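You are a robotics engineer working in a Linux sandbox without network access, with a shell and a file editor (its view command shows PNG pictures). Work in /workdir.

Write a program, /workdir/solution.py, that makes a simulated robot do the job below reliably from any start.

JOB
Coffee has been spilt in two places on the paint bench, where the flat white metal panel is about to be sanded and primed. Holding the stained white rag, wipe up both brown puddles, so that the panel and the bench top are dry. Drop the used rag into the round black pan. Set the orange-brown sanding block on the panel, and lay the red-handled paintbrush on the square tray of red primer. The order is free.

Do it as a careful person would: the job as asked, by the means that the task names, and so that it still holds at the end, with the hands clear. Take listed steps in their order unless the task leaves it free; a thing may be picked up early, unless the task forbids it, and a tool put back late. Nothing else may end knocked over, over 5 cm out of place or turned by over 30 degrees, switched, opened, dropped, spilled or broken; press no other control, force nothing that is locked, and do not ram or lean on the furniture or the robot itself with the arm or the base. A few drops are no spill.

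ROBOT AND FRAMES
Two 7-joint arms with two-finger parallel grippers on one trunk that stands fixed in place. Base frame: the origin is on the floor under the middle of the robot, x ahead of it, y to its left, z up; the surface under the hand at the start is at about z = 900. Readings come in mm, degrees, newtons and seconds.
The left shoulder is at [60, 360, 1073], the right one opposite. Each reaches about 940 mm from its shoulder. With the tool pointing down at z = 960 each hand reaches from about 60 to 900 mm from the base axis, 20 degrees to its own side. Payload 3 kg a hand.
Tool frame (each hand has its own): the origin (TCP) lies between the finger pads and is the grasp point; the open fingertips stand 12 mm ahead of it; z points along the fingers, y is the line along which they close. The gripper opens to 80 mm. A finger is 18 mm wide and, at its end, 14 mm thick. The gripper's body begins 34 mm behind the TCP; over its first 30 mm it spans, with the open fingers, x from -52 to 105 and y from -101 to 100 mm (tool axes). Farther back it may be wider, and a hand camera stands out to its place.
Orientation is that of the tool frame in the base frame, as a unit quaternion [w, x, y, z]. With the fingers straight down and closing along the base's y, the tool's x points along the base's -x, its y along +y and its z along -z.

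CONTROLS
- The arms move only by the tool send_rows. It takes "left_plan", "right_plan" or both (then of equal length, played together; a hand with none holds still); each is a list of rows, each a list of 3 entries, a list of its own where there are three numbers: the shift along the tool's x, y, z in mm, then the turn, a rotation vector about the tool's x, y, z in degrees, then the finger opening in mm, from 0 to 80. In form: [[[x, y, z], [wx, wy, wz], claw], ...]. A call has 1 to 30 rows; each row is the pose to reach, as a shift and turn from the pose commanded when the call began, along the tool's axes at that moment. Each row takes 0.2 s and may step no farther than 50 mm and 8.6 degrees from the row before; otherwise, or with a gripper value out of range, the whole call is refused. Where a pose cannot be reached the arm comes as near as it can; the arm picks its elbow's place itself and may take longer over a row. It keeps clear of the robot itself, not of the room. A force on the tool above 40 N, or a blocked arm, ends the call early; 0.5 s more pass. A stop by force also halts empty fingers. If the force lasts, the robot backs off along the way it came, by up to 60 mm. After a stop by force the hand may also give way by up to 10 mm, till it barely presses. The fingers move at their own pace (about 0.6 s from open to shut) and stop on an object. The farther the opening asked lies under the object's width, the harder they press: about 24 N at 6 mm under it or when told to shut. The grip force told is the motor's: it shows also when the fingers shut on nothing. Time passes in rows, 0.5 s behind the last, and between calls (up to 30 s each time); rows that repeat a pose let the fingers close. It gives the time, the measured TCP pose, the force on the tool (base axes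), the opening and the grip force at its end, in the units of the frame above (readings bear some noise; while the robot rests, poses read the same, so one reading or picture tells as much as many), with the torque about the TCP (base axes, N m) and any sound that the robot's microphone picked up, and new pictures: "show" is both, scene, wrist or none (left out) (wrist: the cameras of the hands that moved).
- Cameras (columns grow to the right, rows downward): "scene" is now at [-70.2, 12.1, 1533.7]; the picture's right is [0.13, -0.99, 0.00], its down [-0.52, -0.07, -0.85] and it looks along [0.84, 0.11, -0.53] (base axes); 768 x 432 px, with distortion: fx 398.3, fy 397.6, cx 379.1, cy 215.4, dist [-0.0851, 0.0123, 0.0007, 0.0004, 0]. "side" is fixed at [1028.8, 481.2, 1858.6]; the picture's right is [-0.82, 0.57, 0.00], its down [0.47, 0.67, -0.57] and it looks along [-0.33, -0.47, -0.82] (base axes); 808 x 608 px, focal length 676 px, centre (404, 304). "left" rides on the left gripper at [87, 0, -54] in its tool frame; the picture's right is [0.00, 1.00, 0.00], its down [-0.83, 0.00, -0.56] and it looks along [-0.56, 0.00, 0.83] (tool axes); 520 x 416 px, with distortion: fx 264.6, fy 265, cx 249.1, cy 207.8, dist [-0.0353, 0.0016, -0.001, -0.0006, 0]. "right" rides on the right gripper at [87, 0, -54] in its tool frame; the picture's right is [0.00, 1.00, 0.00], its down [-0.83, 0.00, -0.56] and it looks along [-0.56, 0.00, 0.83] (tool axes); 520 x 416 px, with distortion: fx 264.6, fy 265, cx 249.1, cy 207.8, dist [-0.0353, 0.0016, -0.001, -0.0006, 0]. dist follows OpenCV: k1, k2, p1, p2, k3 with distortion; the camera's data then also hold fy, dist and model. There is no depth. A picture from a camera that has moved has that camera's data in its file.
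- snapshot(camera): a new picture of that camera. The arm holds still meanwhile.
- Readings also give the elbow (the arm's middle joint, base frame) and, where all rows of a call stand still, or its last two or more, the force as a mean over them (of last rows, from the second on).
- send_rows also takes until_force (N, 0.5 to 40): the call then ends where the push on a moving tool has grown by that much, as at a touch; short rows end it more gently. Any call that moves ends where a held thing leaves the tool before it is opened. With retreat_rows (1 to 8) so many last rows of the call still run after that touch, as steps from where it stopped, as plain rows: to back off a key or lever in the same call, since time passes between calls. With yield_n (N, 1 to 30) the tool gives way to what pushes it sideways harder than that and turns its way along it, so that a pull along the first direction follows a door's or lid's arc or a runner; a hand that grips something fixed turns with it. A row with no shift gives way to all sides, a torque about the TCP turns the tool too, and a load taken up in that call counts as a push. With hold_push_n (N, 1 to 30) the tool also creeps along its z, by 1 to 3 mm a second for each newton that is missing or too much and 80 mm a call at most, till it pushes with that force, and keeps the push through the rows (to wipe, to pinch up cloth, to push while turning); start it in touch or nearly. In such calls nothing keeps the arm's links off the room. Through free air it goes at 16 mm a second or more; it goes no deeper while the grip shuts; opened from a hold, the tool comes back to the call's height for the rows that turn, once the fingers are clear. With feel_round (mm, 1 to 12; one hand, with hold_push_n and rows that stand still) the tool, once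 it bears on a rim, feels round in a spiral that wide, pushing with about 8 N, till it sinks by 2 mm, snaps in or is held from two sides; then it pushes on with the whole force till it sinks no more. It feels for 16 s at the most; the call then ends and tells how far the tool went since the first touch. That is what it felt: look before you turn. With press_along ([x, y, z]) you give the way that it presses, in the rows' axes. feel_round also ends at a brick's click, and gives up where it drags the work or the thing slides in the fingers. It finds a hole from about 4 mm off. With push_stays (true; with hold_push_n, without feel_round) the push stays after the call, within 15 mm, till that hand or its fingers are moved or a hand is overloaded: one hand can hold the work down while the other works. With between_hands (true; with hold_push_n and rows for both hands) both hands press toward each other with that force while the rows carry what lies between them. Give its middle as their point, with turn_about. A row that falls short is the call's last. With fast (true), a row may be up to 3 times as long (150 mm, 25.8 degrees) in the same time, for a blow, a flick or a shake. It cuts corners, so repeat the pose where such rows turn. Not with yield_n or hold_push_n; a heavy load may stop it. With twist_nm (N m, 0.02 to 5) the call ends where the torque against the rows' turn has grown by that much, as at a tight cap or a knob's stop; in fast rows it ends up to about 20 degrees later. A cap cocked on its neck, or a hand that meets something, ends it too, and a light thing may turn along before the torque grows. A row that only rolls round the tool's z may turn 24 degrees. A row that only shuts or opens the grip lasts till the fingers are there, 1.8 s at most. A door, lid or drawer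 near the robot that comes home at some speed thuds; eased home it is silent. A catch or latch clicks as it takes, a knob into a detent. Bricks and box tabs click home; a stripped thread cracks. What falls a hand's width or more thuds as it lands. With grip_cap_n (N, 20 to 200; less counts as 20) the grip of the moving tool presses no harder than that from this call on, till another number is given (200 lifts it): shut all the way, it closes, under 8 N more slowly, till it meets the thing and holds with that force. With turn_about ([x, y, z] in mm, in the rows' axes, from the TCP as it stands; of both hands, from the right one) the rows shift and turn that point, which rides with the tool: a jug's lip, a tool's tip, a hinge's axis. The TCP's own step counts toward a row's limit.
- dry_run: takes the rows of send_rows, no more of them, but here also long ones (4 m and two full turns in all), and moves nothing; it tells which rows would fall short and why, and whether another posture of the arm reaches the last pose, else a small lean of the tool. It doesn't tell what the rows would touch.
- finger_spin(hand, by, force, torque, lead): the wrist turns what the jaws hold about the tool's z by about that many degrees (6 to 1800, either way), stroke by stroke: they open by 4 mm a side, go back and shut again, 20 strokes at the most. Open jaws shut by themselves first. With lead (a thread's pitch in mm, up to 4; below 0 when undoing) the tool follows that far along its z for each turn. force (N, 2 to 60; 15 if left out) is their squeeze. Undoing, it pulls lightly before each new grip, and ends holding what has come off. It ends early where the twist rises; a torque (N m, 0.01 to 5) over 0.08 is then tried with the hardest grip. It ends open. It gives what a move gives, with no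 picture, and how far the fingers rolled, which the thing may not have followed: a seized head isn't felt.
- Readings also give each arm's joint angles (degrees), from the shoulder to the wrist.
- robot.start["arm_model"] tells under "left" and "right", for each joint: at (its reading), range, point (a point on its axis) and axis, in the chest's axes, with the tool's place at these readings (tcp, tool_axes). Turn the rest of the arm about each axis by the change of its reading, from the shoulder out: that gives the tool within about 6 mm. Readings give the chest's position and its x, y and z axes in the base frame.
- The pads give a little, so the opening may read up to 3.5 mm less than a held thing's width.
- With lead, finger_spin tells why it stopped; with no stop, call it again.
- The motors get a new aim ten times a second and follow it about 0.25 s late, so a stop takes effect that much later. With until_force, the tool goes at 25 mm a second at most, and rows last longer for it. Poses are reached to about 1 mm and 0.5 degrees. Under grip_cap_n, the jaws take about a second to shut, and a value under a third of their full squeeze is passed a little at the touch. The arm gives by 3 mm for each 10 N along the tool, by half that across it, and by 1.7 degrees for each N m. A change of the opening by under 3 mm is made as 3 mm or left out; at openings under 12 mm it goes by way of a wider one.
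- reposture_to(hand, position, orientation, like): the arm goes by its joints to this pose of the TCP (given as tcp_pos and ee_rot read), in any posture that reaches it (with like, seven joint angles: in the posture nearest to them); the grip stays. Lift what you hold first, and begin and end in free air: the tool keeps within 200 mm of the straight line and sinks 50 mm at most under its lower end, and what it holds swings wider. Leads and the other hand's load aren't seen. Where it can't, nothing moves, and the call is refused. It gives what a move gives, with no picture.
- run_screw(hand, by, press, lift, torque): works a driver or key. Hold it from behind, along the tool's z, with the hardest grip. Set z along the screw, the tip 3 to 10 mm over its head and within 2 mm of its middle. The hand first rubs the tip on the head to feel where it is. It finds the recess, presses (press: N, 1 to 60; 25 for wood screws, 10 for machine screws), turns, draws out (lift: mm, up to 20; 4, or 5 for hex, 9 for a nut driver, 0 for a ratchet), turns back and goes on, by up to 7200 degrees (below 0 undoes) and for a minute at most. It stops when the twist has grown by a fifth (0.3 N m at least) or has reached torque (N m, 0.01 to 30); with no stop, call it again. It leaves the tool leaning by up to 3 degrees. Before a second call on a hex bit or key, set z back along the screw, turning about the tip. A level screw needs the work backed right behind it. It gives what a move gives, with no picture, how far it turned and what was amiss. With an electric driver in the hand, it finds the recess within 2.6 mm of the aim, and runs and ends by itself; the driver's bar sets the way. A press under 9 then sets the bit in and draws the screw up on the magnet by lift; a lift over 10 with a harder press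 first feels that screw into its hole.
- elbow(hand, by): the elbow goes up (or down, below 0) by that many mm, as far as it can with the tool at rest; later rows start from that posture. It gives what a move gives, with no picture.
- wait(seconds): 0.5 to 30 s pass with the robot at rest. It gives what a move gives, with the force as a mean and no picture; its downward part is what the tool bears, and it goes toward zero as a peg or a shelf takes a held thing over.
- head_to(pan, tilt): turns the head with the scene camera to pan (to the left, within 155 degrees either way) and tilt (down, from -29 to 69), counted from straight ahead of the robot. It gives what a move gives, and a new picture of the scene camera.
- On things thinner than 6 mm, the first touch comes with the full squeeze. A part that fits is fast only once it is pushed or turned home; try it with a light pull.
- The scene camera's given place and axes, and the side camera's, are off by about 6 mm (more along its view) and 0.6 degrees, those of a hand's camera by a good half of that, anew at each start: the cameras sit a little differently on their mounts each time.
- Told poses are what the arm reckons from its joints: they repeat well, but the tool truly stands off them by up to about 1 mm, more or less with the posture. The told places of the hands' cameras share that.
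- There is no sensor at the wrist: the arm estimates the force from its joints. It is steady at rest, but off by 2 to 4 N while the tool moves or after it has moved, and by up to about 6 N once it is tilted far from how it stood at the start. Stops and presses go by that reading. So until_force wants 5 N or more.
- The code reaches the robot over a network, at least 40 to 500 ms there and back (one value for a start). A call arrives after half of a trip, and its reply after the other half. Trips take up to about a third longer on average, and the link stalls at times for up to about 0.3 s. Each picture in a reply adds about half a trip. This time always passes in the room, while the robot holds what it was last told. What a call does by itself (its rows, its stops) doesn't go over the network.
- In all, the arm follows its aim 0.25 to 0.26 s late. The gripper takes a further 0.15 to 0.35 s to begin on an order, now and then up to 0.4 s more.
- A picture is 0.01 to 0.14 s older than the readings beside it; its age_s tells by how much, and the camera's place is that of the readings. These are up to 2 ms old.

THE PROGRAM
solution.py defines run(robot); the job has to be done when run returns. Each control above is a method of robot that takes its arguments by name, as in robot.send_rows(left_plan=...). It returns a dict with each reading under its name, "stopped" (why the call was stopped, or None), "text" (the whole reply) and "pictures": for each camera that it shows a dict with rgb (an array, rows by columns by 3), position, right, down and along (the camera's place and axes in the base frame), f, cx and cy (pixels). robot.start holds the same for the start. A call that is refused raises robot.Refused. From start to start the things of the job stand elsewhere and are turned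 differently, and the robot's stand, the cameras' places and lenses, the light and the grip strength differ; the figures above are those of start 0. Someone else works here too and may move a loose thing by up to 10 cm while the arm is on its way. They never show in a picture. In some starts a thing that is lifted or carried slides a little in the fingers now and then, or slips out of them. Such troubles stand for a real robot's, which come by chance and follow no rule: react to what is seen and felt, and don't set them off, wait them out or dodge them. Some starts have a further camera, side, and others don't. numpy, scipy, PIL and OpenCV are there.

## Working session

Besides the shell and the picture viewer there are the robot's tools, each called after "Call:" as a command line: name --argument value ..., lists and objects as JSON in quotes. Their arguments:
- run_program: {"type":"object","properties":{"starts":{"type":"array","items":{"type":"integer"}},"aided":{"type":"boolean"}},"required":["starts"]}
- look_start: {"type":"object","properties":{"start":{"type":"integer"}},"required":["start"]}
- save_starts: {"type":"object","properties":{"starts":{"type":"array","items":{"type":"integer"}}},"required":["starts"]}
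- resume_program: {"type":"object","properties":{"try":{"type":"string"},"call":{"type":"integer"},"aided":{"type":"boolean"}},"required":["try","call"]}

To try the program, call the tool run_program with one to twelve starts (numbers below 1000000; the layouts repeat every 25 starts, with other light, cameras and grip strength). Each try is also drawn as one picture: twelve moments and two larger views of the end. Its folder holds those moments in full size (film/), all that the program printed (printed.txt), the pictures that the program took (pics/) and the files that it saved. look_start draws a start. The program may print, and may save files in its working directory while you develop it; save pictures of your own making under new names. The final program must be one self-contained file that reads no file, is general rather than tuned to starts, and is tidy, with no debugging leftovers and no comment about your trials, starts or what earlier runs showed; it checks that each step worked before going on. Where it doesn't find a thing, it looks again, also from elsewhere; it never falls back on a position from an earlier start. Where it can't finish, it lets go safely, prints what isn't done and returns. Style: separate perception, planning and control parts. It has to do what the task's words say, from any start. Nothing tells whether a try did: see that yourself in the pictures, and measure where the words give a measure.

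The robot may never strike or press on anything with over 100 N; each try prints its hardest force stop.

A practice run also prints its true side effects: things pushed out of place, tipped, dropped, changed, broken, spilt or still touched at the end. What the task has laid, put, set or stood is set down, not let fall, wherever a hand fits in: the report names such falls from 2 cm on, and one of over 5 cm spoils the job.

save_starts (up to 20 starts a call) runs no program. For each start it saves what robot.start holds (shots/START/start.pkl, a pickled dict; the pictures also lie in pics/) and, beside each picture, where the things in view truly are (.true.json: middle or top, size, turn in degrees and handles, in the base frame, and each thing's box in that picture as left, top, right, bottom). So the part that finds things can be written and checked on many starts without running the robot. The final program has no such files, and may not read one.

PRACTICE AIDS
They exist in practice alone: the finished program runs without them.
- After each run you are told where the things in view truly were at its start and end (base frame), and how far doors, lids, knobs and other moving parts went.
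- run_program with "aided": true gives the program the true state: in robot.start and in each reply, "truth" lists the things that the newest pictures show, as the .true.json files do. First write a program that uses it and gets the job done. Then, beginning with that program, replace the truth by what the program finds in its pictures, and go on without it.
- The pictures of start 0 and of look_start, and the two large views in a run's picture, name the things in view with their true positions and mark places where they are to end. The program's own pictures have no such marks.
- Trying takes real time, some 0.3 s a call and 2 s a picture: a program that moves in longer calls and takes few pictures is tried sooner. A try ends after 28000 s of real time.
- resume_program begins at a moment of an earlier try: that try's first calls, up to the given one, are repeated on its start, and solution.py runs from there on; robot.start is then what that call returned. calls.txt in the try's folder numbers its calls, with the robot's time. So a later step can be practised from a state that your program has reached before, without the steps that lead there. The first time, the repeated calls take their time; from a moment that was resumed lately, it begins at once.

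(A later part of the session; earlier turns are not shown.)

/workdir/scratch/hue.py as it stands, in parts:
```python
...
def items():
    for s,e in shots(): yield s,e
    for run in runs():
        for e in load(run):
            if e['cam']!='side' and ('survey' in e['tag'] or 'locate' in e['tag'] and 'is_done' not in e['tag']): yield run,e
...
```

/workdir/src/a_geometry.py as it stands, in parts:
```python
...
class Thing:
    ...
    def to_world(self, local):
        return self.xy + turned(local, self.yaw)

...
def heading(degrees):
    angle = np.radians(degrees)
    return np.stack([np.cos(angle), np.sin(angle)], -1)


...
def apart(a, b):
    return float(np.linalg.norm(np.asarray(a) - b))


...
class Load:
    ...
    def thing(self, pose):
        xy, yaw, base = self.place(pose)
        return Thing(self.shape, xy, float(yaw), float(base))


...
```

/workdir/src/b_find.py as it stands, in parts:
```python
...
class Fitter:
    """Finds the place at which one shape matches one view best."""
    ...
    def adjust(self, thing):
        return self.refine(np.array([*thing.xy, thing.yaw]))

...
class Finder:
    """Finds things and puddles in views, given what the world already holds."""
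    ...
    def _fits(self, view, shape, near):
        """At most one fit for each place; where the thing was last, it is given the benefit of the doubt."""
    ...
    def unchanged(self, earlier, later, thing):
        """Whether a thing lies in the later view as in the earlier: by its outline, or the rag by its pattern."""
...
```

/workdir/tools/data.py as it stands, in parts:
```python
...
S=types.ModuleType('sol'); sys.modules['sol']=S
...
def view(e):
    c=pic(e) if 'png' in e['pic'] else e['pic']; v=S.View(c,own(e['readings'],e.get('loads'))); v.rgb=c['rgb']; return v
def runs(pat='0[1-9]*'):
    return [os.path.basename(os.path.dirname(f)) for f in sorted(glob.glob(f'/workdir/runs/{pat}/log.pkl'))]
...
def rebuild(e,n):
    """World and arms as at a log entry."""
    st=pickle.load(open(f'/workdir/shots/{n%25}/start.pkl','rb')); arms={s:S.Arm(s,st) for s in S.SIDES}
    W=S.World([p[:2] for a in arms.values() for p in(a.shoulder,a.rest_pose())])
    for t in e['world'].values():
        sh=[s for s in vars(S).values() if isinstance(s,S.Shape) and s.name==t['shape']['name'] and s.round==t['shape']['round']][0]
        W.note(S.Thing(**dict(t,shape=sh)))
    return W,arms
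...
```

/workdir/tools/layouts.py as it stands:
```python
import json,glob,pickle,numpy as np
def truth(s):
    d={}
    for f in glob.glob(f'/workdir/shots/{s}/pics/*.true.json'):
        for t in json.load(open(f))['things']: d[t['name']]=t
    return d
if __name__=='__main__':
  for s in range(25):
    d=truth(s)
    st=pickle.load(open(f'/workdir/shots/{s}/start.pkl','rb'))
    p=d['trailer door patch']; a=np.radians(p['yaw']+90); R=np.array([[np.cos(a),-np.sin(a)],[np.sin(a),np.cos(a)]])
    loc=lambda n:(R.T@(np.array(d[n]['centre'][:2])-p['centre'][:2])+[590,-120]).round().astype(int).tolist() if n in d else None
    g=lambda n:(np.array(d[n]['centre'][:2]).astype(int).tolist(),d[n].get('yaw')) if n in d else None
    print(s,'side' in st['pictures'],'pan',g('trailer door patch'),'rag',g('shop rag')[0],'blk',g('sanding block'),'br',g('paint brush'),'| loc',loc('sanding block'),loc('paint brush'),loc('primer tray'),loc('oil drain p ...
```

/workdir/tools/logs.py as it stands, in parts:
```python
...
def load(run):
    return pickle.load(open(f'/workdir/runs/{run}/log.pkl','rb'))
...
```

```bash
cd /workdir && cat src/a_geometry.py
```

```text
"""Wipe up two coffee puddles, bin the rag, and put the paintbrush and the sanding block in place.

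Parts: geometry (shared), perception (pictures to things), planning (things to hand poses),
control (hand poses to robot calls) and the job (steps, checks and retries).
Lengths are in mm, angles in degrees and forces in newtons, all in the base frame.
"""
import copy
import itertools
import math
from dataclasses import dataclass, replace

import cv2
import numpy as np
from scipy import ndimage
from scipy.spatial import ConvexHull
from scipy.spatial.transform import Rotation

SIDES = ("left", "right")
BENCH_Z = 900.0
OPEN = 80.0


class Trouble(Exception):
    """A step did not go as planned."""


# ======================================================================================
# Geometry
# ======================================================================================

@dataclass(frozen=True)
class Shape:
    """An upright box or cylinder; `extras` are further boxes (length, width, z from, z to)."""
    name: str
    length: float
    width: float
    height: float
    round: bool = False
    extras: tuple = ()

    @property
    def radius(self):
        return (self.length if self.round else math.hypot(self.length, self.width)) / 2

    def outline(self, grow=0.0):
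        if self.round:
            return ring(self.length / 2 + grow, 24)
        half = np.array([self.length, self.width]) / 2 + grow
        return half * [[1, 1], [-1, 1], [-1, -1], [1, -1]]


RAG = Shape("rag", 176, 176, 4)
HEAP = Shape("rag", 110, 110, 25, round=True)
PAN = Shape("pan", 180, 180, 60, round=True)
PANEL = Shape("panel", 240, 160, 12)
TRAY = Shape("tray", 140, 120, 16)
BLOCK = Shape("sanding block", 110, 62, 30)
BRUSH = Shape("paintbrush", 220, 51, 17)
CAN = Shape("paint can", 90, 90, 100, round=True, extras=((100, 100, 0, 108),))
MIXER = Shape("paint mixer", 232, 232, 260, extras=((288, 160, 25, 88), (160, 288, 25, 88), (248, 248, 0, 310)))
FIXTURES = (MIXER, CAN)
LOW_THINGS = (PANEL, TRAY)


@dataclass(frozen=True)
class Thing:
    """A shape at a place: the middle of its underside and the heading of its long axis."""
    shape: Shape
    xy: np.ndarray
    yaw: float = 0.0
    base: float = BENCH_Z

    @property
    def top(self):
        return self.base + self.shape.height

    def to_world(self, local):
        return self.xy + turned(local, self.yaw)

    def to_local(self, xy):
        return turned(np.asarray(xy) - self.xy, -self.yaw)

    def outline(self, grow=0.0):
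        return self.to_world(self.shape.outline(grow))

    def corners(self, grow=0.0):
        outline = self.outline(grow)
        return np.vstack([at_height(outline, self.base - grow), at_height(outline, self.top + grow)])

    def distance(self, points):
        """Signed distance from points (..., 3) to the thing."""
        return solid_distance(self.shape, self.to_local(points[..., :2]), points[..., 2] - self.base)

    def margin(self, xy):
        """How far points (..., 2) lie inside the footprint."""
        return -flat_distance(self.to_local(xy), self.shape.length, self.shape.width, self.shape.round)


@dataclass(frozen=True)
class Puddle:
    centre: np.ndarray
    radius: float

    @property
    def xy(self):
        return self.centre[:2]

    @property
    def on_panel(self):
        return self.centre[2] > BENCH_Z


def flat_distance(xy, length, width, is_round):
    if is_round:
        return np.linalg.norm(xy, axis=-1) - length / 2
    dx, dy = np.abs(xy[..., 0]) - length / 2, np.abs(xy[..., 1]) - width / 2
    return np.hypot(np.maximum(dx, 0), np.maximum(dy, 0)) + np.minimum(np.maximum(dx, dy), 0)


def solid_distance(shape, xy, z):
    nearest = np.inf
    for length, width, low, high in ((shape.length, shape.width, 0, shape.height),) + shape.extras:
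        flat, upright = flat_distance(xy, length, width, shape.round), np.maximum(z - high, low - z)
        outside = np.hypot(np.maximum(flat, 0), np.maximum(upright, 0))
        nearest = np.minimum(nearest, outside + np.minimum(np.maximum(flat, upright), 0))
    return nearest


def heading(degrees):
    angle = np.radians(degrees)
    return np.stack([np.cos(angle), np.sin(angle)], -1)


def bearing(xy):
    return np.degrees(np.arctan2(xy[..., 1], xy[..., 0]))


def turned(xy, degrees):
    xy, angle = np.asarray(xy, float), np.radians(degrees)
    cos, sin = np.cos(angle), np.sin(angle)
    return np.stack([cos * xy[..., 0] - sin * xy[..., 1], sin * xy[..., 0] + cos * xy[..., 1]], -1)


def wrapped(degrees, period=360.0):
    return (degrees + period / 2) % period - period / 2


def ring(radius, count):
    return radius * heading(np.arange(count) * 360.0 / count)


def unit(vectors):
    return vectors / np.maximum(np.linalg.norm(vectors, axis=-1, keepdims=True), 1e-9)


def apart(a, b):
    return float(np.linalg.norm(np.asarray(a) - b))


def at_height(xy, z):
    xy = np.asarray(xy, float)
    return np.concatenate([xy, np.broadcast_to(z, xy.shape[:-1])[..., None]], -1)


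def combinations(*choices):
    """Every combination of the choices, as one array per choice."""
    return [grid.ravel().astype(float) for grid in np.meshgrid(*choices, indexing="ij")]


def lattice(x_range, y_range, columns, rows):
    return np.column_stack(combinations(np.linspace(*x_range, columns), np.linspace(*y_range, rows)))


def rim_of(corners, spacing):
    """Points along a counter-clockwise polygon, and their outward normals."""
    points, normals = [], []
    for a, b in zip(corners, np.roll(corners, -1, 0)):
        count = max(1, round(apart(a, b) / spacing))
        points.extend(a + np.outer(np.arange(0.5, count) / count, b - a))
        normals.extend([turned(unit(b - a), -90)] * count)
    return np.array(points), np.array(normals)


# A hand pose is [x, y, z, yaw, lean x, lean y]: the tool points down, is turned by yaw (not
# wrapped, so that it follows the last joint), and then leans its fingers toward (lean x, lean y).
TOOL_DOWN = np.diag([-1.0, 1.0, -1.0])


def make_poses(position, yaw, lean):
    return np.column_stack([position, yaw, lean])


def tool_axes(poses):
    """Rotation matrices (..., 3, 3) of hand poses (..., 6)."""
    flat = np.asarray(poses, float).reshape(-1, 6)
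    zero = np.zeros(len(flat))
    lean = Rotation.from_rotvec(np.column_stack([flat[:, 5], -flat[:, 4], zero]), degrees=True)
    turn = Rotation.from_rotvec(np.column_stack([zero, zero, flat[:, 3]]), degrees=True)
    return ((lean * turn).as_matrix() @ TOOL_DOWN).reshape(np.shape(poses)[:-1] + (3, 3))


def pose_from_axes(position, axes):
    fingers = axes[:, 2]
    lean = unit(fingers[:2]) * math.degrees(math.acos(np.clip(-fingers[2], -1, 1)))
    level = TOOL_DOWN @ tool_axes([0, 0, 0, 0, *lean]).T @ axes @ TOOL_DOWN
    return np.array([*position, bearing(level[:2, 0]), *lean])


def shifted(poses, offset):
    moved = np.array(poses, float)
    moved[..., :3] += offset
    return moved


def raised(poses, height):
    return shifted(poses, [0, 0, height])


def backed_off(poses, distance):
    return shifted(poses, -distance * tool_axes(poses)[..., 2])


# The hand as boxes in its tool frame: (x range, y range, z range).
HAND_BOXES = (((-21, 21), (-101, 101), (-108, -34)),
              ((74, 110), (-16, 16), (-82, -47)),
              ((21, 80), (-6, 6), (-100, -68)),
              ((-52, -30), (-18, 18), (-84, -44)))
CAMERA_AT = np.array([87.0, 0.0, -54.0])
CAMERA_AXES = np.array([[0, 1, 0], [-0.826, 0, -0.563], [-0.563, 0, 0.826]])


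def finger_boxes(opening):
    inner = opening / 2
    return [((-9, 9), (sign * (inner + near), sign * (inner + far)), depth)
            for sign in (-1, 1) for near, far, depth in ((0, 14, (-8, 12)), (7, 27, (-34, -8)))]


def box_points(box, spacing=math.inf):
    """Points along the edges of a box."""
    axes = [np.linspace(low, high, max(1, math.ceil(abs(high - low) / spacing)) + 1) for low, high in box]
    points = np.array(list(itertools.product(*axes)))
    on_face = sum(np.isin(points[:, i], box[i]).astype(int) for i in range(3))
    return points[on_face >= 2]


def finger_points(opening):
    return np.vstack([box_points(box) for box in finger_boxes(opening)])


def placed(points, poses, axes):
    """Points (k, 3) of the tool frame in the base frame, for each of n poses."""
    return poses[:, None, :3] + np.einsum("nij,kj->nki", axes, points)


def tip_drop(poses, opening):
    """How far the lowest corner of the fingers lies under the tool's origin."""
    return -(tool_axes(poses)[..., 2, :] @ finger_points(opening).T).min(-1)


@dataclass(frozen=True)
class Load:
    """What a hand holds: its shape, and where the tool sits on it."""
    shape: Shape
    height: float
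    along: float = 0.0
    tilt: float = 0.0
    flip: float = 0.0
    hangs: bool = False

    def place(self, poses):
        """Middle, heading and underside of the load for hand poses (..., 6)."""
        yaw = poses[..., 3] - self.flip
        return poses[..., :2] - self.along * heading(yaw), yaw, poses[..., 2] - self.height

    def thing(self, pose):
        xy, yaw, base = self.place(pose)
        return Thing(self.shape, xy, float(yaw), float(base))


def holding_poses(xy, yaw, base, height, along, tilt, flip):
    """Hand poses that hold a level thing `along` its long axis, tilted about the closing line."""
    yaw, base, height, along, tilt, flip = np.broadcast_arrays(
        np.atleast_1d(yaw), base, height, along, tilt, flip)
    axis = heading(yaw)
    return make_poses(at_height(xy + along[:, None] * axis, base + height), yaw + flip, tilt[:, None] * axis)
```

```bash
cd /workdir && cat src/c_planning.py
```

```text
# ======================================================================================
# Planning
# ======================================================================================

BLOCKED = 1e4
APPROACH = 100.0
TIP_GAP = 2.5


class World:
    """The things as last seen, and the room that is known to be free: from the robot out to each of them."""
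    CELL, CELLS, ELBOW_ROOM = 8.0, 400, 145.0

    def __init__(self, own_places):
        self.things = {}
        self.puddles = []
        self._own_room = np.vstack([xy + ring(self.ELBOW_ROOM, 16) for xy in own_places])
        self._room = np.zeros((self.CELLS, self.CELLS), np.uint8)
        self._bench_points = []
        self.clear_way_to(own_places[0])

    def __getitem__(self, shape):
        if shape not in self:
            raise Trouble(f"the {shape.name} has not been found")
        return self.things[shape.name]

    def __contains__(self, shape):
        return shape.name in self.things

    def note(self, thing):
        self.things[thing.shape.name] = thing
        self._bench_points.extend(thing.outline(-thing.shape.width / 8))
        self._bench = ConvexHull(self._bench_points).equations
        if thing.shape not in FIXTURES:
            self.clear_way_to(thing.xy)

    def note_puddles(self, puddles):
        self.puddles = list(puddles)
        for puddle in puddles:
            for xy in puddle.xy + ring(puddle.radius / 2, 4):
                self.clear_way_to(xy)

    def forget(self, shape):
        self.things.pop(shape.name, None)

    def _cells(self, xy):
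        return np.clip(np.rint(xy / self.CELL + self.CELLS / 2), 0, self.CELLS - 1).astype(np.int32)

    def clear_way_to(self, xy):
        corners = self._cells(np.vstack([self._own_room, xy + ring(self.ELBOW_ROOM, 16)]))
        cv2.fillConvexPoly(self._room, cv2.convexHull(corners), 1)
        inside, outside = (ndimage.distance_transform_edt(self._room == value) for value in (1, 0))
        self._room_margin = self.CELL * (inside - outside)

    def room_margin(self, xy):
        cells = self._cells(xy)
        return self._room_margin[cells[..., 1], cells[..., 0]]

    def bench_margin(self, xy):
        """How far points lie inside the part of the bench that the things span."""
        return -(xy @ self._bench[:, :2].T + self._bench[:, 2]).max(-1)

    def bad_to_drop_at(self, xy):
        """Whether a rag that slipped at xy would fall into the pan or on a puddle."""
        places = [(puddle.xy, puddle.radius) for puddle in self.puddles]
        places += [(self[PAN].xy, PAN.radius)] if PAN in self else []
        return sum(np.linalg.norm(xy - centre, axis=-1) < radius + 55 for centre, radius in places)

    def middle(self):
        return np.mean([thing.xy for thing in self.things.values()], axis=0)

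    def floor(self, xy, reach=0.0):
        """The height of the bench, or of a low thing on it that comes within `reach` of xy."""
        height = np.full(np.shape(xy)[:-1], BENCH_Z)
        for thing in [self[shape] for shape in LOW_THINGS if shape in self]:
            height = np.where(thing.margin(xy) > -reach, thing.top, height)
        return height[()]

    def underside(self, thing, along):
        """The height of a thing's underside along its axis; one of its ends may lie on a low thing."""
        axis = np.linspace(-0.5, 0.5, 23) * thing.shape.length
        floor = np.maximum(self.floor(thing.to_world(np.outer(axis, [1, 0]))), thing.base)
        borne = floor > thing.base
        borne[[0, -1]] = True
        return np.interp(along, axis[borne], floor[borne])

    def distance(self, points, skip=()):
        nearest = np.full(points.shape[:-1], np.inf)
        for thing in self.things.values():
            if thing.shape.name not in skip:
                nearest = np.minimum(nearest, thing.distance(points))
        return nearest


class Arm:
    """Reach and joint limits of one arm, reckoned for the posture with the elbow up."""
    FOREARM_KINK = math.radians(12.1)

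    def __init__(self, side, start):
        model = start["arm_model"][side]
        points, tcp = np.array(model["point"], float), np.array(model["tcp"], float)
        last_axis = np.array(model["axis"][6], float)
        self.side = side
        self.sign = 1.0 if side == "left" else -1.0
        self.shoulder = np.array(start["chest position"]) + points[0] @ np.array(start["chest axes"])
        self.upper, self.fore = apart(points[3], points[1]), apart(points[5], points[3])
        self.tool_length = abs((tcp - points[5]) @ last_axis)
        self.wrist_offset = float(np.linalg.norm(np.cross(tcp - points[5], last_axis)))
        self.roll_range = model["range"][6]

    def azimuth(self, xy):
        return bearing(xy - self.shoulder[:2])

    def span(self, xy):
        return apart(xy, self.shoulder[:2])

    def unwound(self, poses, roll=None):
        """The same poses with the yaw that the last joint can take, or the one nearest to `roll`."""
        poses = np.array(poses, float)
        middle = self.azimuth(poses[..., :2]) + self.sign * (np.mean(self.roll_range) if roll is None else roll)
        poses[..., 3] = middle + wrapped(poses[..., 3] - middle)
        return poses

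    def posture(self, poses, axes):
        """Elbow, wrist, the wrist's bend and the last joint's angle."""
        fingers = axes[:, :, 2]
        hub = poses[:, :3] - self.tool_length * fingers
        forearm = at_height(unit(hub[:, :2] - self.shoulder[:2]), 0.0)
        for _ in range(4):
            back = -unit(forearm - (forearm * fingers).sum(1, keepdims=True) * fingers)
            wrist = hub + self.wrist_offset * back
            line = wrist - self.shoulder
            stretch = np.linalg.norm(line, axis=1)
            level = at_height(unit(line[:, :2]), 0.0)
            rise = np.arcsin(line[:, 2] / stretch)
            sweep = (stretch ** 2 + self.upper ** 2 - self.fore ** 2) / (2 * stretch * self.upper)
            pitch = rise + np.arccos(np.clip(sweep, -1, 1))
            elbow = self.shoulder + self.upper * (np.cos(pitch)[:, None] * level + np.outer(np.sin(pitch), [0, 0, 1]))
            pitch = np.arcsin(unit(wrist - elbow)[:, 2]) - self.FOREARM_KINK
            forearm = np.cos(pitch)[:, None] * level + np.outer(np.sin(pitch), [0, 0, 1])
        bend = np.degrees(np.arccos(np.clip((forearm * fingers).sum(1), -1, 1)))
        bend *= np.sign((np.cross(forearm, fingers) * np.cross(level, [0, 0, -1.0])).sum(1))
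        twist = np.degrees(np.arctan2((back * axes[:, :, 1]).sum(1), (back * axes[:, :, 0]).sum(1)))
        plain = poses[:, 3] - self.azimuth(poses[:, :2])
        return elbow, wrist, bend, self.sign * (plain + wrapped(twist - plain))

    def strain(self, wrist, bend, roll):
        stretch = np.linalg.norm(wrist - self.shoulder, axis=1)
        slack = self.upper + self.fore - stretch
        play = np.minimum(roll - self.roll_range[0], self.roll_range[1] - roll)
        return (shortfall(slack, 7, 35) + shortfall(stretch, 235, 290)
                + shortfall(bend, 12, 32) + shortfall(play, 8, 25))

    def rest_pose(self):
        ahead = self.shoulder + [300, self.sign * 30, 230]
        return np.array([*ahead, 0.0, 0.0, 0.0])


def shortfall(value, least, enough):
    """Cost: 0 from `enough` on, 1 at `least`, and prohibitive below it."""
    lack = np.clip((enough - value) / (enough - least), 0, None)
    return np.where(lack > 1, BLOCKED * lack, lack ** 2)


def travel(poses, start):
    change = np.abs(poses - start)
    return change[..., :3].sum(-1) / 4000 + change[..., 3] / 900 + change[..., 4:].sum(-1) / 600


def cheapest(cost, what):
    best = int(np.argmin(cost))
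    if not cost[best] < BLOCKED:
        raise Trouble(f"no way to {what}")
    return best


class Planner:
    """Chooses poses and paths for one arm."""
    BODY = np.vstack([box_points(box, 26) for box in HAND_BOXES])
    FLANGE = np.array([[0, 0, -135, 48], [0, 0, -175, 50], [0, 0, -215, 58], [0, 0, -255, 55],
                       [48, 48, -122, 22], [48, -48, -122, 22]], float)

    def __init__(self, arm, world):
        self.arm, self.world = arm, world

    def cost(self, poses, opening, load=None, touch=(), enough=25.0):
        """Strain and nearness to things; fingers and load may touch the bench and `touch`, if given."""
        poses = np.atleast_2d(poses)
        axes = tool_axes(poses)
        elbow, wrist, bend, roll = self.arm.posture(poses, axes)
        cost = self.arm.strain(wrist, bend, roll)
        fit = np.flatnonzero(cost < BLOCKED)
        for part in np.array_split(fit, len(fit) // 1500 + 1):
            cost[part] += self._nearness(poses[part], axes[part], elbow[part], wrist[part],
                                         opening, load, touch, enough)
        return cost

    def _nearness(self, poses, axes, elbow, wrist, opening, load, touch, enough):
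        def gap(points, skip=()):
            distance = self.world.distance(points, skip)
            return distance if skip else np.minimum(distance, points[..., 2] - BENCH_Z)

        names = [shape.name for shape in touch]
        body, flange, fingers = (placed(points, poses, axes)
                                 for points in (self.BODY, self.FLANGE[:, :3], finger_points(opening)))
        forearm = wrist[:, None] + np.linspace(0, 1, 8)[:, None] * (elbow - wrist)[:, None]
        links = np.minimum((gap(flange) - self.FLANGE[:, 3]).min(1), gap(forearm).min(1) - 75)
        room = np.minimum(self.world.room_margin(body[..., :2]).min(1),
                          (self.world.room_margin(flange[..., :2]) - self.FLANGE[:, 3]).min(1))
        cost = (shortfall(np.minimum(gap(body).min(1), links), 4, enough) + shortfall(room, 0, 20)
                + shortfall(gap(fingers, names).min(1), 3, 12))
        return cost if load is None else cost + self._load_cost(poses, load, names)

    def _load_cost(self, poses, load, touched):
        """Nearness of the load to things, and how badly it would land if it slipped."""
        xy, yaw, base = load.place(poses)
        cost = shortfall(self.world.bench_margin(xy), -12, 0)
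        if load.hangs and touched:
            return cost
        outline = load.shape.outline()
        rim = outline if load.hangs else np.vstack([outline, rim_of(outline, 20)[0]])
        rim = xy[:, None] + turned(rim, yaw[:, None])
        gap = self.world.distance(at_height(rim, base[:, None]), touched).min(1)
        if touched:
            return cost + shortfall(gap, 3, 14)
        cost += shortfall(np.minimum(gap, base - BENCH_Z), -45 if load.hangs else 3, 14)
        if load.hangs:
            return cost + 0.5 * self.world.bad_to_drop_at(xy)
        uneven = self.world.distance(at_height(rim, BENCH_Z + 5)).min(1) < 0
        return cost + 0.6 * uneven + np.maximum(base - BENCH_Z - 35, 0) / 40

    def route(self, start, goal, opening, load=None):
        """Waypoints from start to goal: straight if that is clear, else over or round what is in the way."""
        def detour(pose, height, inward):
            via = shifted(pose, [*(-inward * heading(self.arm.azimuth(pose[:2]))), 0])
            via[2] = max(via[2], height)
            return via

        top = max(start[2], goal[2])
        rigid = load is not None and not load.hangs
        routes = [[goal]]
        for rise, first, last in itertools.product((0, 35, 80, 150), (0, 70, 170), (0, 70, 170)):
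            leave, arrive = detour(start, top + rise, first), detour(goal, top + rise, last)
            routes.append([leave, arrive, goal])
            if not rigid:
                routes.append([leave, np.r_[(leave[:4] + arrive[:4]) / 2, 0, 0], arrive, goal])
        if rigid:
            aside = turned(unit(goal[:2] - start[:2]), 90)
            for share, turn, offset in itertools.product((0.3, 0.6), (0, 0.5, 1), (0, -45, 45, -100, 100)):
                via = shifted(start + np.repeat([share, turn], 3) * (goal - start), [*(offset * aside), 0])
                routes.append([via, goal])
        ends = self.cost([start, goal], opening, load, enough=35)
        allowance = 1.05 * ends.max() if ends.max() >= BLOCKED else 0.0
        costs = []
        for waypoints in routes:
            legs = list(zip([start] + waypoints, waypoints))
            samples = np.vstack([np.linspace(a, b, 3 + int(60 * travel(b, a) + apart(a[:3], b[:3]) / 25))
                                 for a, b in legs])
            along = self.cost(samples, opening, load, enough=35)
            worst = along.max() if along.max() > allowance else along[along < BLOCKED].max(initial=1.0)
            costs.append(worst + np.minimum(along, 3).mean() + sum(travel(b, a) for a, b in legs))
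            if len(costs) == 1 and not rigid and worst <= min(ends.max(), 1.0) + 0.05:
                break
        return routes[cheapest(np.array(costs), "get there")]

    def attitudes(self, xy, leans, step=15, sideways=(0,)):
        """Yaws and leans (outward, sideways) for a hand near xy."""
        azimuth = self.arm.azimuth(xy)
        roll, outward, side = combinations(np.arange(*self.arm.roll_range, step), leans, sideways)
        return azimuth + self.arm.sign * roll, turned(np.column_stack([outward, side]), azimuth)

    def viewpoint(self, start, target, radius, opening, load=None, avoid=()):
        """A pose from which the hand's camera sees the disc round `target`, unlike those to avoid."""
        yaw, lean = self.attitudes(target[:2], (-30, -15, 0, 15, 30, 40), step=20)
        aims = [(0, -0.15), (0, -0.35)]
        if load is not None:
            aims += [(0, -0.5), (-0.55, -0.4), (0.55, -0.4), (-0.62, -0.1), (0.62, -0.1)]
        ranges = np.array([2.3, 2.9, 3.7, 4.8]) * max(radius, 100)
        which, aim, distance = combinations(range(len(yaw)), range(len(aims)), ranges)
        which, aim = which.astype(int), aim.astype(int)
        poses = make_poses(np.zeros((len(which), 3)), yaw[which], lean[which])
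        axes = tool_axes(poses)
        sight = np.einsum("nij,nj->ni", axes, unit(at_height(aims, 1.0) @ CAMERA_AXES)[aim])
        camera = target - distance[:, None] * sight
        poses[:, :3] = camera - axes @ CAMERA_AT
        slant = np.degrees(np.arccos(-sight[:, 2]))
        keep = slant < 56
        poses, axes, camera, slant, distance = (a[keep] for a in (poses, axes, camera, slant, distance))
        hidden = self._hidden(poses, axes, camera, target, radius, opening, load)
        cost = 4 * hidden + (slant / 55) ** 2 + distance / 500 + 1.5 * travel(poses, start)
        for earlier in avoid:
            cost += 2 * np.clip(1 - np.linalg.norm(camera - earlier, axis=1) / 160, 0, None)
        shortlist = np.argsort(cost)[:2500]
        cost = cost[shortlist] + self.cost(poses[shortlist], opening, load, enough=50)
        return poses[shortlist[cheapest(cost, "look there")]]

    def _hidden(self, poses, axes, camera, target, radius, opening, load):
        """The share of the disc that is out of the picture or behind the fingers, the load or a tall thing."""
        disc = target + at_height(np.vstack([ring(radius, 10), ring(radius / 2, 5)]), 0.0)
        rays = disc - camera[:, None]
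        seen = np.einsum("nki,nij->nkj", rays, axes) @ CAMERA_AXES.T
        u, v = seen[..., 0] / seen[..., 2], seen[..., 1] / seen[..., 2]
        hidden = (seen[..., 2] <= 0) | (np.abs(u) > 0.88) | (np.abs(v) > 0.72)
        hidden |= (v > 0.24) & (np.abs(u) > opening / 200 - 0.06)
        points = camera[:, None, None] + np.linspace(0.15, 0.9, 7)[:, None] * rays[:, :, None]
        for thing in self.world.things.values():
            if thing.shape.height > 40 and apart(thing.xy, target[:2]) > 30:
                hidden |= (thing.distance(points) < 0).any(-1)
        if load is not None:
            xy, yaw, base = (part[:, None, None] for part in load.place(poses))
            local = turned(points[..., :2] - xy, -yaw)
            hidden |= (solid_distance(load.shape, local, points[..., 2] - base) < 22).any(-1)
        return hidden.mean(1)

    def reach(self, start, points, opening, load=None, touch=(), tip=False, leans=(-20, -10, 0, 10, 20, 30, 40)):
        """The attitude that best serves all the points, as one pose per point.

        With `tip`, the points are for the lowest corner of the fingers.
        """
        points = np.atleast_2d(points)
        yaw, lean = self.attitudes(points[0, :2], leans)
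        poses = np.stack([make_poses(np.tile(point, (len(yaw), 1)), yaw, lean) for point in points], 1)
        if tip:
            poses[..., 2] += tip_drop(poses, opening)
        cost = self.cost(poses.reshape(-1, 6), opening, load, touch).reshape(len(yaw), -1).max(1)
        cost += np.linalg.norm(lean, axis=1) / 60 + travel(poses[:, 0], start)
        return poses[cheapest(cost, "reach there")]

    def _approach_cost(self, poses, opening, touch):
        cost = self.cost(poses, opening, touch=touch, enough=16)
        for distance in (0.3 * APPROACH, 0.65 * APPROACH, APPROACH):
            fit = np.flatnonzero(cost < BLOCKED)
            if len(fit):
                cost[fit] = np.maximum(cost[fit], self.cost(backed_off(poses[fit], distance), opening,
                                                            touch=touch, enough=16))
        return cost

    def pinch(self, start, rag, opening):
        """A pose that sets both fingertips down on the rag, square to its edges, and the load that it then is."""
        spots = rag.to_world(np.column_stack(combinations(np.arange(-72, 73, 12), np.arange(-72, 73, 12))))
        spots = spots[rag.margin(spots) > 12]
        spot, yaw, tilt = combinations(range(len(spots)), np.arange(0, 360, 10), (-20, -10, 0, 10, 18, 25, 30, 34, 38))
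        xy = spots[spot.astype(int)]
        poses = self.arm.unwound(make_poses(at_height(xy, rag.base), yaw, -tilt[:, None] * heading(yaw)))
        poses[:, 2] += tip_drop(poses, opening)
        tips = xy[:, None] + np.array([-0.5, 0.5])[:, None] * opening * heading(yaw + 90)[:, None]
        demerit = (np.linalg.norm(xy - rag.xy, axis=1) / 45) ** 2 + np.abs(tilt) / 50 + travel(poses, start)
        demerit += 3 * shortfall(rag.margin(tips).min(1), -10, 25)
        if rag.shape is RAG:
            askew = wrapped(yaw - rag.yaw, 90)
            demerit += (askew / 22) ** 2
        cost = np.full(len(poses), np.inf)
        for batch in np.array_split(np.argsort(demerit), len(poses) // 500):
            if demerit[batch[0]] < min(cost.min(), BLOCKED):
                cost[batch] = demerit[batch] + self._approach_cost(poses[batch], opening, (RAG, *LOW_THINGS))
        best = cheapest(cost, "pinch the rag")
        hang = np.linalg.norm(rag.outline() - xy[best], axis=1).max() - 15 if rag.shape is RAG else 170.0
        return poses[best], Load(Shape(RAG.name, 120, 120, hang, round=True), hang, hangs=True)

    def hoist(self, start, load):
        """A pose above the start in which a hanging load is clear of the bench."""
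        rise, inward, lean = combinations((25, 50, 75), (0, 30, 60, 100), (0, 8, 16))
        outward = heading(self.arm.azimuth(start[:2]))
        position = at_height(start[:2] - np.outer(inward, outward), BENCH_Z + load.height + rise)
        poses = make_poses(position, np.full(len(rise), start[3]), start[4:] + np.outer(lean, outward))
        cost = self.cost(poses, 0, load) + inward / 100 + lean / 30 + rise / 200
        return poses[cheapest(cost, "lift the rag")]

    def grasp(self, start, thing, support, grips, opening):
        """The grip on a thing with which it can also be set on its support: (pose, load, cost)."""
        (height, along, tilt, flip), demerit = grips
        base = self.world.underside(thing, along)
        picks = self.arm.unwound(holding_poses(thing.xy, thing.yaw, base, height, along, tilt, flip))
        fingers = placed(np.vstack([finger_points(opening), finger_points(opening - 28)]), picks, tool_axes(picks))
        floor = np.maximum(self.world.floor(fingers[..., :2], reach=4), base[:, None])
        picks[:, 2] += np.maximum(floor + TIP_GAP - fingers[..., 2], 0).max(1)
        height = picks[:, 2] - base
        held_share = 1 - (height - tip_drop(picks, opening)) / thing.shape.height
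        cost = self._approach_cost(picks, opening, (thing.shape, *LOW_THINGS)) + demerit + travel(picks, start)
        cost += 2 * shortfall(held_share, 0.45, 0.7)
        choices = []
        for index in np.argsort(cost)[:24]:
            if cost[index] >= min([BLOCKED] + [choice[2] for choice in choices]):
                break
            load = Load(thing.shape, height[index], along[index], tilt[index], flip[index])
            _, place_cost = self._placings(picks[index], load, support, opening)
            choices.append((picks[index], load, cost[index] + place_cost.min()))
        return choices[cheapest(np.array([choice[2] for choice in choices] + [BLOCKED]),
                                f"take the {thing.shape.name}")]

    def within_easy_reach(self, start, thing, support, grips, opening):
        """Whether to take the thing as it lies: it is easy, or at least possible where sliding it is not."""
        try:
            if self.grasp(start, thing, support, grips, opening)[2] < 2.6:
                return True
        except Trouble:
            return False
        try:
            self.slide(start, thing, support, grips, opening)
        except Trouble:
            return True
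        return False

    def _placings(self, start, load, support, opening):
        turn, shift = combinations(np.arange(0, 360, 15), (0, 15, 28))
        xy = support.xy - shift[:, None] * heading(self.arm.azimuth(support.xy))
        poses = self.arm.unwound(holding_poses(xy, support.yaw + turn, support.top,
                                               load.height, load.along, load.tilt, load.flip))
        touch = (support.shape, load.shape)
        cost = np.maximum.reduce([self.cost(poses, opening, load, touch, enough=16),
                                  self.cost(raised(poses, 35), opening, load, touch, enough=16),
                                  self.cost(backed_off(poses, APPROACH), opening, None, touch, enough=16)])
        askew = np.abs(wrapped(turn, 180))
        return poses, cost + askew / 300 + shift / 35 + travel(poses, start)

    def placing(self, start, load, support, opening):
        """The pose that sets the load on the middle of its support."""
        poses, cost = self._placings(start, load, support, opening)
        return poses[cheapest(cost, f"set the {load.shape.name} on the {support.shape.name}")]

    def returning(self, start, load, origin, opening):
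        """The pose that puts the load back where it was taken."""
        if load.hangs:
            return self.reach(start, at_height(origin.xy, origin.base + 25), opening, load, (RAG,))[0]
        return self.arm.unwound(holding_poses(origin.xy, origin.yaw, origin.base,
                                              load.height, load.along, load.tilt, load.flip))[0]

    def slide(self, start, thing, support, grips, opening):
        """Shut fingertips on a thing's top, drawing it to where it can be taken: (touch pose, shift)."""
        direction, length = combinations(np.arange(0, 360, 18), (55, 90, 130, 170, 210))
        shifts = length[:, None] * heading(direction)
        options = []
        rim = np.vstack([thing.outline(), rim_of(thing.outline(), 25)[0]])
        others = [other for other in self.world.things.values() if other.shape is not thing.shape]
        for shift in shifts:
            moved = replace(thing, xy=thing.xy + shift)
            swept = at_height(rim + np.linspace(0, shift, 6)[:, None], thing.base + 8)
            gaps = np.array([other.distance(swept) for other in others])
            crowding = np.maximum(12 - gaps, 0).sum(-1)
            if np.diff(crowding).max() > 0 or gaps[:, -1].min() < 8 or self.world.bench_margin(moved.xy) < 25:
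                continue
            self.world.things[thing.shape.name] = moved
            try:
                ease = self.grasp(start, moved, support, grips, opening)[2]
                options.append((ease + np.linalg.norm(shift) / 200 + float(shortfall(gaps[:, -1].min(), 0, 40)), shift))
            except Trouble:
                continue
            finally:
                self.world.things[thing.shape.name] = thing
        yaw, lean = self.attitudes(thing.xy, (0, 12, 22, 32, 40, 47), sideways=(-15, 0, 15))
        which, along = combinations(range(len(yaw)), (0, -22, 22))
        yaw, lean = yaw[which.astype(int)], lean[which.astype(int)]
        top = self.world.underside(thing, along) + thing.shape.height
        poses = make_poses(at_height(thing.xy + np.outer(along, heading(thing.yaw)), top), yaw, lean)
        poses[:, 2] += tip_drop(poses, 0)
        across = np.abs((lean * heading(yaw + 90)).sum(1))
        demerit = np.linalg.norm(lean, axis=1) / 80 + across / 25 + np.abs(along) / 25 + travel(poses, start)
        touch = (thing.shape, *LOW_THINGS)
        touching = self._approach_cost(poses, 0, touch)
        for _, shift in sorted(options, key=lambda option: option[0]):
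            drawing = [self.cost(shifted(poses, [*(share * shift), 0]), 0, touch=touch) for share in (0.5, 1)]
            cost = np.maximum.reduce([touching] + drawing) + demerit
            if cost.min() < BLOCKED:
                return poses[np.argmin(cost)], shift
        raise Trouble(f"no way to draw the {thing.shape.name} nearer")


def block_grips():
    height, along, tilt, flip = combinations((17, 21), np.arange(-30, 31, 10), np.arange(-30, 31, 7.5), (0, 180))
    return (height, along, tilt, flip), np.abs(along) / 70 + np.abs(tilt) / 60 + (height - 17) / 20


def brush_grips():
    """Across the metal ferrule, near the brush's point of balance, or else across the handle."""
    height, along, tilt, flip = combinations((14,), (20, -62), np.arange(-30, 31, 7.5), (0, 180))
    return (height, along, tilt, flip), np.abs(tilt) / 60 + np.where(along < 0, 1.0, 0.0)


def wiping_loops(puddle, panel):
    """Loops of points that widen round a puddle and close in again, and keep off the panel's edges."""
    radii = np.array([0.35, 0.7, 1.0, 1.0, 0.65, 0.3]) * np.clip(puddle.radius, 30, 55)
    loops = np.array([puddle.xy + ring(radius, 12) for radius in radii])
    half = np.array([PANEL.length, PANEL.width]) / 2

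    def on_panel(xy, inset):
        return panel.to_world(np.clip(panel.to_local(xy), inset - half, half - inset))

    if puddle.on_panel:
        return on_panel(loops, 22)
    return loops + np.maximum(panel.margin(loops) + 40, 0)[..., None] * unit(puddle.xy - on_panel(puddle.xy, 10))
```

```bash
cd /workdir && cat tools/logs.py tools/ed.py tools/ends.py tools/pics.py; ls runs | tail -40; ls runs/*/*/log.pkl 2>/dev/null | wc -l; grep -l unchanged scratch/*.py
```

```text
import pickle,sys,cv2,numpy as np
def load(run):
    return pickle.load(open(f'/workdir/runs/{run}/log.pkl','rb'))
def pic(e):
    c=dict(e['pic']); c['rgb']=cv2.imdecode(np.frombuffer(c.pop('png'),np.uint8),1)[...,::-1].copy(); return c
def sheet(ims,out='/workdir/scratch/m.png',cols=4,w=480,h=384):
    rows=(len(ims)+cols-1)//cols; M=np.zeros((rows*h,cols*w,3),np.uint8)
    for k,(im,label) in enumerate(ims):
        s=min(w/im.shape[1],h/im.shape[0]); im=cv2.resize(np.ascontiguousarray(im),None,fx=s,fy=s,interpolation=cv2.INTER_AREA)[:h,:w]
        cv2.putText(im,label,(3,14),0,0.45,(0,0,0),3); cv2.putText(im,label,(3,14),0,0.45,(0,255,255),1)
        r,c=divmod(k,cols); M[r*h:r*h+im.shape[0],c*w:c*w+im.shape[1]]=im
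    cv2.imwrite(out,M)
if __name__=='__main__':
    log=load(sys.argv[1])
    if len(sys.argv)==2:
        for i,e in enumerate(log): print(i,e['cam'],e['tag'],e['readings'].get('clock'))
    else:
        idx=[int(a) for a in sys.argv[2:]]
        sheet([(pic(log[i])['rgb'][...,::-1],f"{i} {log[i]['tag']}") for i in idx])
def edit(p,*pairs):
    s=open('/workdir/'+p).read()
    for a,b in pairs:
        assert s.count(a)==1,(p,a,s.count(a))
        s=s.replace(a,b)
    open('/workdir/'+p,'w').write(s)
def between(p,start,end,new):
    s=open('/workdir/'+p).read(); assert s.count(start)==1,(start,s.count(start))
    a=s.index(start); b=s.index(end,a+1) if end else len(s)
    open('/workdir/'+p,'w').write(s[:a]+new+s[b:])
"""Last film frames (unmarked) of a batch, cropped: ends.py 026"""
import sys,glob,cv2; sys.path.insert(0,'/workdir/tools')
from logs import sheet
import os
ims=[]
for d in sorted(glob.glob(f'/workdir/runs/{sys.argv[1]}_start*')):
    fs=sorted(glob.glob(d+'/film/*.png')+glob.glob(d+'/film/*.jpg'))
    ims.append((cv2.imread(fs[int(sys.argv[2]) if len(sys.argv)>2 else -1]),os.path.basename(d)))
sheet(ims,cols=3,w=640,h=360)
"""Sheet of a run's own pictures: pics.py RUN name..."""
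import sys,cv2; sys.path.insert(0,'/workdir/tools')
from logs import sheet
import glob,os
run=sys.argv[1]; fs=[]
for n in sys.argv[2:]: fs+=sorted(glob.glob(f'/workdir/runs/{run}/pics/{n}*.png'))
sheet([(cv2.imread(f),os.path.basename(f)) for f in fs][:16])
018_start106
018_start113
018_start117
018_start121
023_start1001
023_start1015
023_start1026
023_start1032
023_start1048
023_start1054
024_start1007
024_start1012
024_start1015
024_start1019
024_start1020
024_start55
024_start59
024_start63
025_start1001
025_start1010
025_start1015
025_start1032
025_start113
025_start121
025_start52
025_start55
025_start56
025_start58
026_start200
026_start201
026_start202
026_start203
026_start204
026_start205
026_start206
026_start207
026_start208
026_start209
026_start210
026_start211
0
scratch/final_v1.py
scratch/final_v2.py
```

```bash
cd /workdir && ls runs | tr '\n' ' '; echo; ls runs/*/log.pkl | wc -l; ls runs/026_start200; ls runs/026_start200/pics | head -8; cat runs/026_start200/pics/108*.json; head -30 runs/026_start200/calls.txt | cut -c1-220; df -h /workdir | tail -1; cat tools/data.py
```

```text
003_start4 004_start4 005_start2 006_start4 007_start0 007_start2 007_start20 008_start20 009_start20 010_start25 010_start27 010_start32 010_start45 011_start26 011_start28 011_start30 011_start31 011_start33 011_start35 011_start36 011_start39 011_start41 011_start42 012_start50 012_start57 012_start73 013_start51 013_start53 013_start82 014_start51 014_start54 014_start62 015_start51 015_start52 015_start55 015_start56 015_start60 015_start64 016_start51 016_start52 016_start55 016_start58 016_start59 016_start63 017_start59 018_start106 018_start113 018_start117 018_start121 023_start1001 023_start1015 023_start1026 023_start1032 023_start1048 023_start1054 024_start1007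 024_start1012 024_start1015 024_start1019 024_start1020 024_start55 024_start59 024_start63 025_start1001 025_start1010 025_start1015 025_start1032 025_start113 025_start121 025_start52 025_start55 025_start56 025_start58 026_start200 026_start201 026_start202 026_start203 026_start204 026_start205 026_start206 026_start207 026_start208 026_start209 026_start210 026_start211 
63
calls.txt
film
film.png
pics
printed.txt
solution.py
000_left.json
000_left.png
000_right.json
000_right.png
000_scene.json
000_scene.png
000_side.json
000_side.png
{"position": [497.1, 347.5, 968.1], "right": [0.9998, -0.0195, 0.0007], "down": [-0.0165, -0.8238, 0.5666], "along": [-0.0105, -0.5666, -0.824], "f": 264.6, "cx": 249.1, "cy": 207.8, "fy": 265.0, "dist": [-0.0353, 0.0016, -0.001, -0.0006, 0], "model": "radial", "age_s": 0.048}1 2.7 s send_rows
2 5.1 s send_rows
3 6.5 s head_to
4 8.4 s head_to
5 10.0 s head_to
6 10.2 s snapshot
7 10.4 s snapshot
8 22.2 s send_rows
9 22.3 s snapshot
10 28.9 s send_rows
11 30.5 s send_rows
12 30.6 s snapshot
13 32.9 s send_rows
14 33.0 s snapshot
15 36.7 s send_rows
16 36.8 s snapshot
17 38.5 s send_rows
18 41.6 s send_rows
19 41.8 s snapshot
20 42.8 s send_rows
21 44.5 s send_rows
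22 45.7 s send_rows
23 49.9 s send_rows
24 51.7 s send_rows
25 53.3 s send_rows
26 54.5 s send_rows
27 57.0 s send_rows
28 62.0 s send_rows
29 62.1 s snapshot
30 65.0 s send_rows
/dev/vda        252G  4.9G   77G   7% /
"""Dataset of logged pictures with truth, and the perception under test."""
import sys,types,glob,os,pickle,numpy as np,cv2
sys.path.insert(0,'/workdir/tools')
from logs import load,pic,sheet
from layouts import truth
from scipy.spatial.transform import Rotation as Rot
S=types.ModuleType('sol'); sys.modules['sol']=S
files=[f for f in 'a_geometry b_view b_find c_planning'.split() if os.path.exists(f'/workdir/src/{f}.py')]
src=''.join(open('/workdir/src/'+f+'.py').read() for f in files); open('/tmp/sol_%d.py'%os.getpid(),'w').write(src)
exec(compile(src,'/tmp/sol_%d.py'%os.getpid(),'exec'),S.__dict__)
NAMES = {'rag': 'shop rag', 'pan': 'oil drain pan', 'panel': 'trailer door patch', 'tray': 'primer tray','sanding block': 'sanding block', 'paintbrush': 'paint brush'}
def own(r,loads=None):
    out=[]
    for side,sg in(('left',1),('right',-1)):
        w,x,y,z=r[side+'_ee_rot']; R=Rot.from_quat([x,y,z,w]).as_matrix(); p=np.array(r[side+'_tcp_pos'],float)
        l=(loads or {}).get(side); th=None
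        if l: th=S.Load(**dict(l,shape=S.Shape(**l['shape']))).thing(S.pose_from_axes(p,R))
        out.append(S.OwnHand(p,R,r[side+'_gripper_width'],np.array([60,sg*360,1073.]),np.array(r[side+'_elbow'],float),th))
    return out
def view(e):
    c=pic(e) if 'png' in e['pic'] else e['pic']; v=S.View(c,own(e['readings'],e.get('loads'))); v.rgb=c['rgb']; return v
def runs(pat='0[1-9]*'):
    return [os.path.basename(os.path.dirname(f)) for f in sorted(glob.glob(f'/workdir/runs/{pat}/log.pkl'))]
def shots():
    for s in range(25):
        st=pickle.load(open(f'/workdir/shots/{s}/start.pkl','rb'))
        for cam in('scene','left','right'): yield s,dict(cam=cam,tag='start',pic=st['pictures'][cam],readings=st,truths=truth(s))
def frame(run):
    n=int(run.split('start')[1].split('_')[0])%25 if isinstance(run,str) else run
    p=truth(n)['trailer door patch']
    return (lambda x,y:np.array(p['centre'][:2])+S.turned([x-590,y+120],p['yaw']+90)),p['yaw']
def true_thing(e,shape,run):
    loc,yaw=frame(run)
    if shape is S.MIXER: return S.Thing(shape,loc(908,480),yaw)
    if shape is S.CAN: return S.Thing(shape,loc(590,600))
    t=e['truths'].get(NAMES[shape.name])
    if t is None: return None
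    if shape is S.RAG:
        c=np.array(t['own_corners'],float); return S.Thing(shape,np.array(t['centre'][:2]),float(S.bearing(c[1]-c[0])))
    return S.Thing(shape,np.array(t['centre'][:2]),t['yaw'],t['foot_top_z'][0])
def draw(v,im,thing,col):
    o=thing.outline()
    for z in(thing.base,thing.top): cv2.polylines(im,[np.rint(v.pixels(S.at_height(o,z))*4).astype(np.int32)],True,col,1,cv2.LINE_AA,2)
def rebuild(e,n):
    """World and arms as at a log entry."""
    st=pickle.load(open(f'/workdir/shots/{n%25}/start.pkl','rb')); arms={s:S.Arm(s,st) for s in S.SIDES}
    W=S.World([p[:2] for a in arms.values() for p in(a.shoulder,a.rest_pose())])
    for t in e['world'].values():
        sh=[s for s in vars(S).values() if isinstance(s,S.Shape) and s.name==t['shape']['name'] and s.round==t['shape']['round']][0]
        W.note(S.Thing(**dict(t,shape=sh)))
    return W,arms
def true_world(n):
    st=pickle.load(open(f'/workdir/shots/{n%25}/start.pkl','rb')); arms={s:S.Arm(s,st) for s in S.SIDES}
    W=S.World([p[:2] for a in arms.values() for p in(a.shoulder,a.rest_pose())])
    for sh in (S.PANEL,S.TRAY,S.PAN,S.RAG,S.BLOCK,S.BRUSH,S.MIXER,S.CAN): W.note(true_thing(dict(truths=truth(n)),sh,n))
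    return W,arms
```

```bash
cd /workdir && export OMP_NUM_THREADS=1 && cat > scratch/ev13.py <<'EOF'
"""unchanged() for block and brush: false alarms, and misses for simulated shifts."""
import sys; sys.path.insert(0,'/workdir/tools')
from data import *
import time
rng=np.random.default_rng(0)
pairs=[]
for run in runs('0[12][0-9]*'):
    try: log=load(run)
    except Exception as ex: continue
    n=int(run.split('start')[1])
    for i,e in enumerate(log):
        last=e['tag'].split('/')[-1]
        if last in('approach:paintbrush','approach:sanding block') and i and 'hover' in log[i-1]['tag']:
            pairs.append((run,i,n,last.split(':')[1],e))
print(len(pairs))
pickle.dump(pairs,open('/workdir/scratch/pairs.pkl','wb'))
EOF
python3 scratch/ev13.py
cat > scratch/ev14.py <<'EOF'
import sys; sys.path.insert(0,'/workdir/tools')
from data import *
import time
from dataclasses import replace
pairs=pickle.load(open('/workdir/scratch/pairs.pkl','rb'))
rng=np.random.default_rng(0)
def old(F,v,t):
    fit=S.Fitter(v,t.shape,t.base).adjust(t); return fit.score>0.28 and S.apart(fit.thing.xy,t.xy)<28, fit.score
def new(F,v,t):
    fit,=F._fits(v,t.shape,t); return fit.score>0.28 and S.apart(fit.thing.xy,t.xy)<28, fit.score
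res={}
t0=time.time()
for run,i,n,name,e in pairs:
    W,arms=rebuild(e,n); F=S.Finder(W,[a.shoulder[:2] for a in arms.values()]); v=view(e); t=W.things[name]
    o,nw=old(F,v,t),new(F,v,t)
    if not(o[0] and nw[0]): print(run,i,name,e['tag'],'old',o,'new',nw)
    res.setdefault((name,'same'),[]).append((o[0],nw[0]))
    if not o[0]: continue
    for label,off in (('along+',[rng.uniform(40,100),rng.uniform(-8,8)]),('along-',[-rng.uniform(40,100),rng.uniform(-8,8)]),('any',rng.uniform(40,100)*S.heading(rng.uniform(0,360)))):
        t2=replace(t,xy=t.to_world(off))
        res.setdefault((name,label),[]).append((old(F,v,t2)[0],new(F,v,t2)[0]))
for k,r in sorted(res.items()): print(k,len(r),'accepted old/new',np.sum(r,0))
print(time.time()-t0)
EOF
timeout 550 python3 scratch/ev14.py
```

```text
96
016_start59 93 sanding block put/pick_up/approach:sanding block old (False, 0.06512200577163148) new (False, 0.06512200577163148)
023_start1015 56 sanding block run_errands/put/pick_up/approach:sanding block old (False, 0.273543481880712) new (False, 0.4944059177448875)
024_start1015 53 sanding block run_errands/put/pick_up/approach:sanding block old (True, 0.2980564091419209) new (False, 0.43164511730796407)
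024_start1019 45 sanding block run_errands/put/pick_up/approach:sanding block old (True, 0.4517144592184769) new (False, 0.5475322637110118)
024_start55 34 paintbrush run_errands/put/pick_up/approach:paintbrush old (True, 0.48267477643560247) new (False, 0.6083923168241778)
024_start63 34 paintbrush run_errands/put/pick_up/approach:paintbrush old (False, 0.5773025980727369) new (False, 0.5773025980727369)
('paintbrush', 'along+') 44 accepted old/new [18  1]
('paintbrush', 'along-') 44 accepted old/new [17  6]
('paintbrush', 'any') 44 accepted old/new [6 1]
('paintbrush', 'same') 45 accepted old/new [44 43]
('sanding block', 'along+') 49 accepted old/new [24  9]
('sanding block', 'along-') 49 accepted old/new [9 2]
('sanding block', 'any') 49 accepted old/new [8 3]
('sanding block', 'same') 51 accepted old/new [49 47]
52.47971963882446
```

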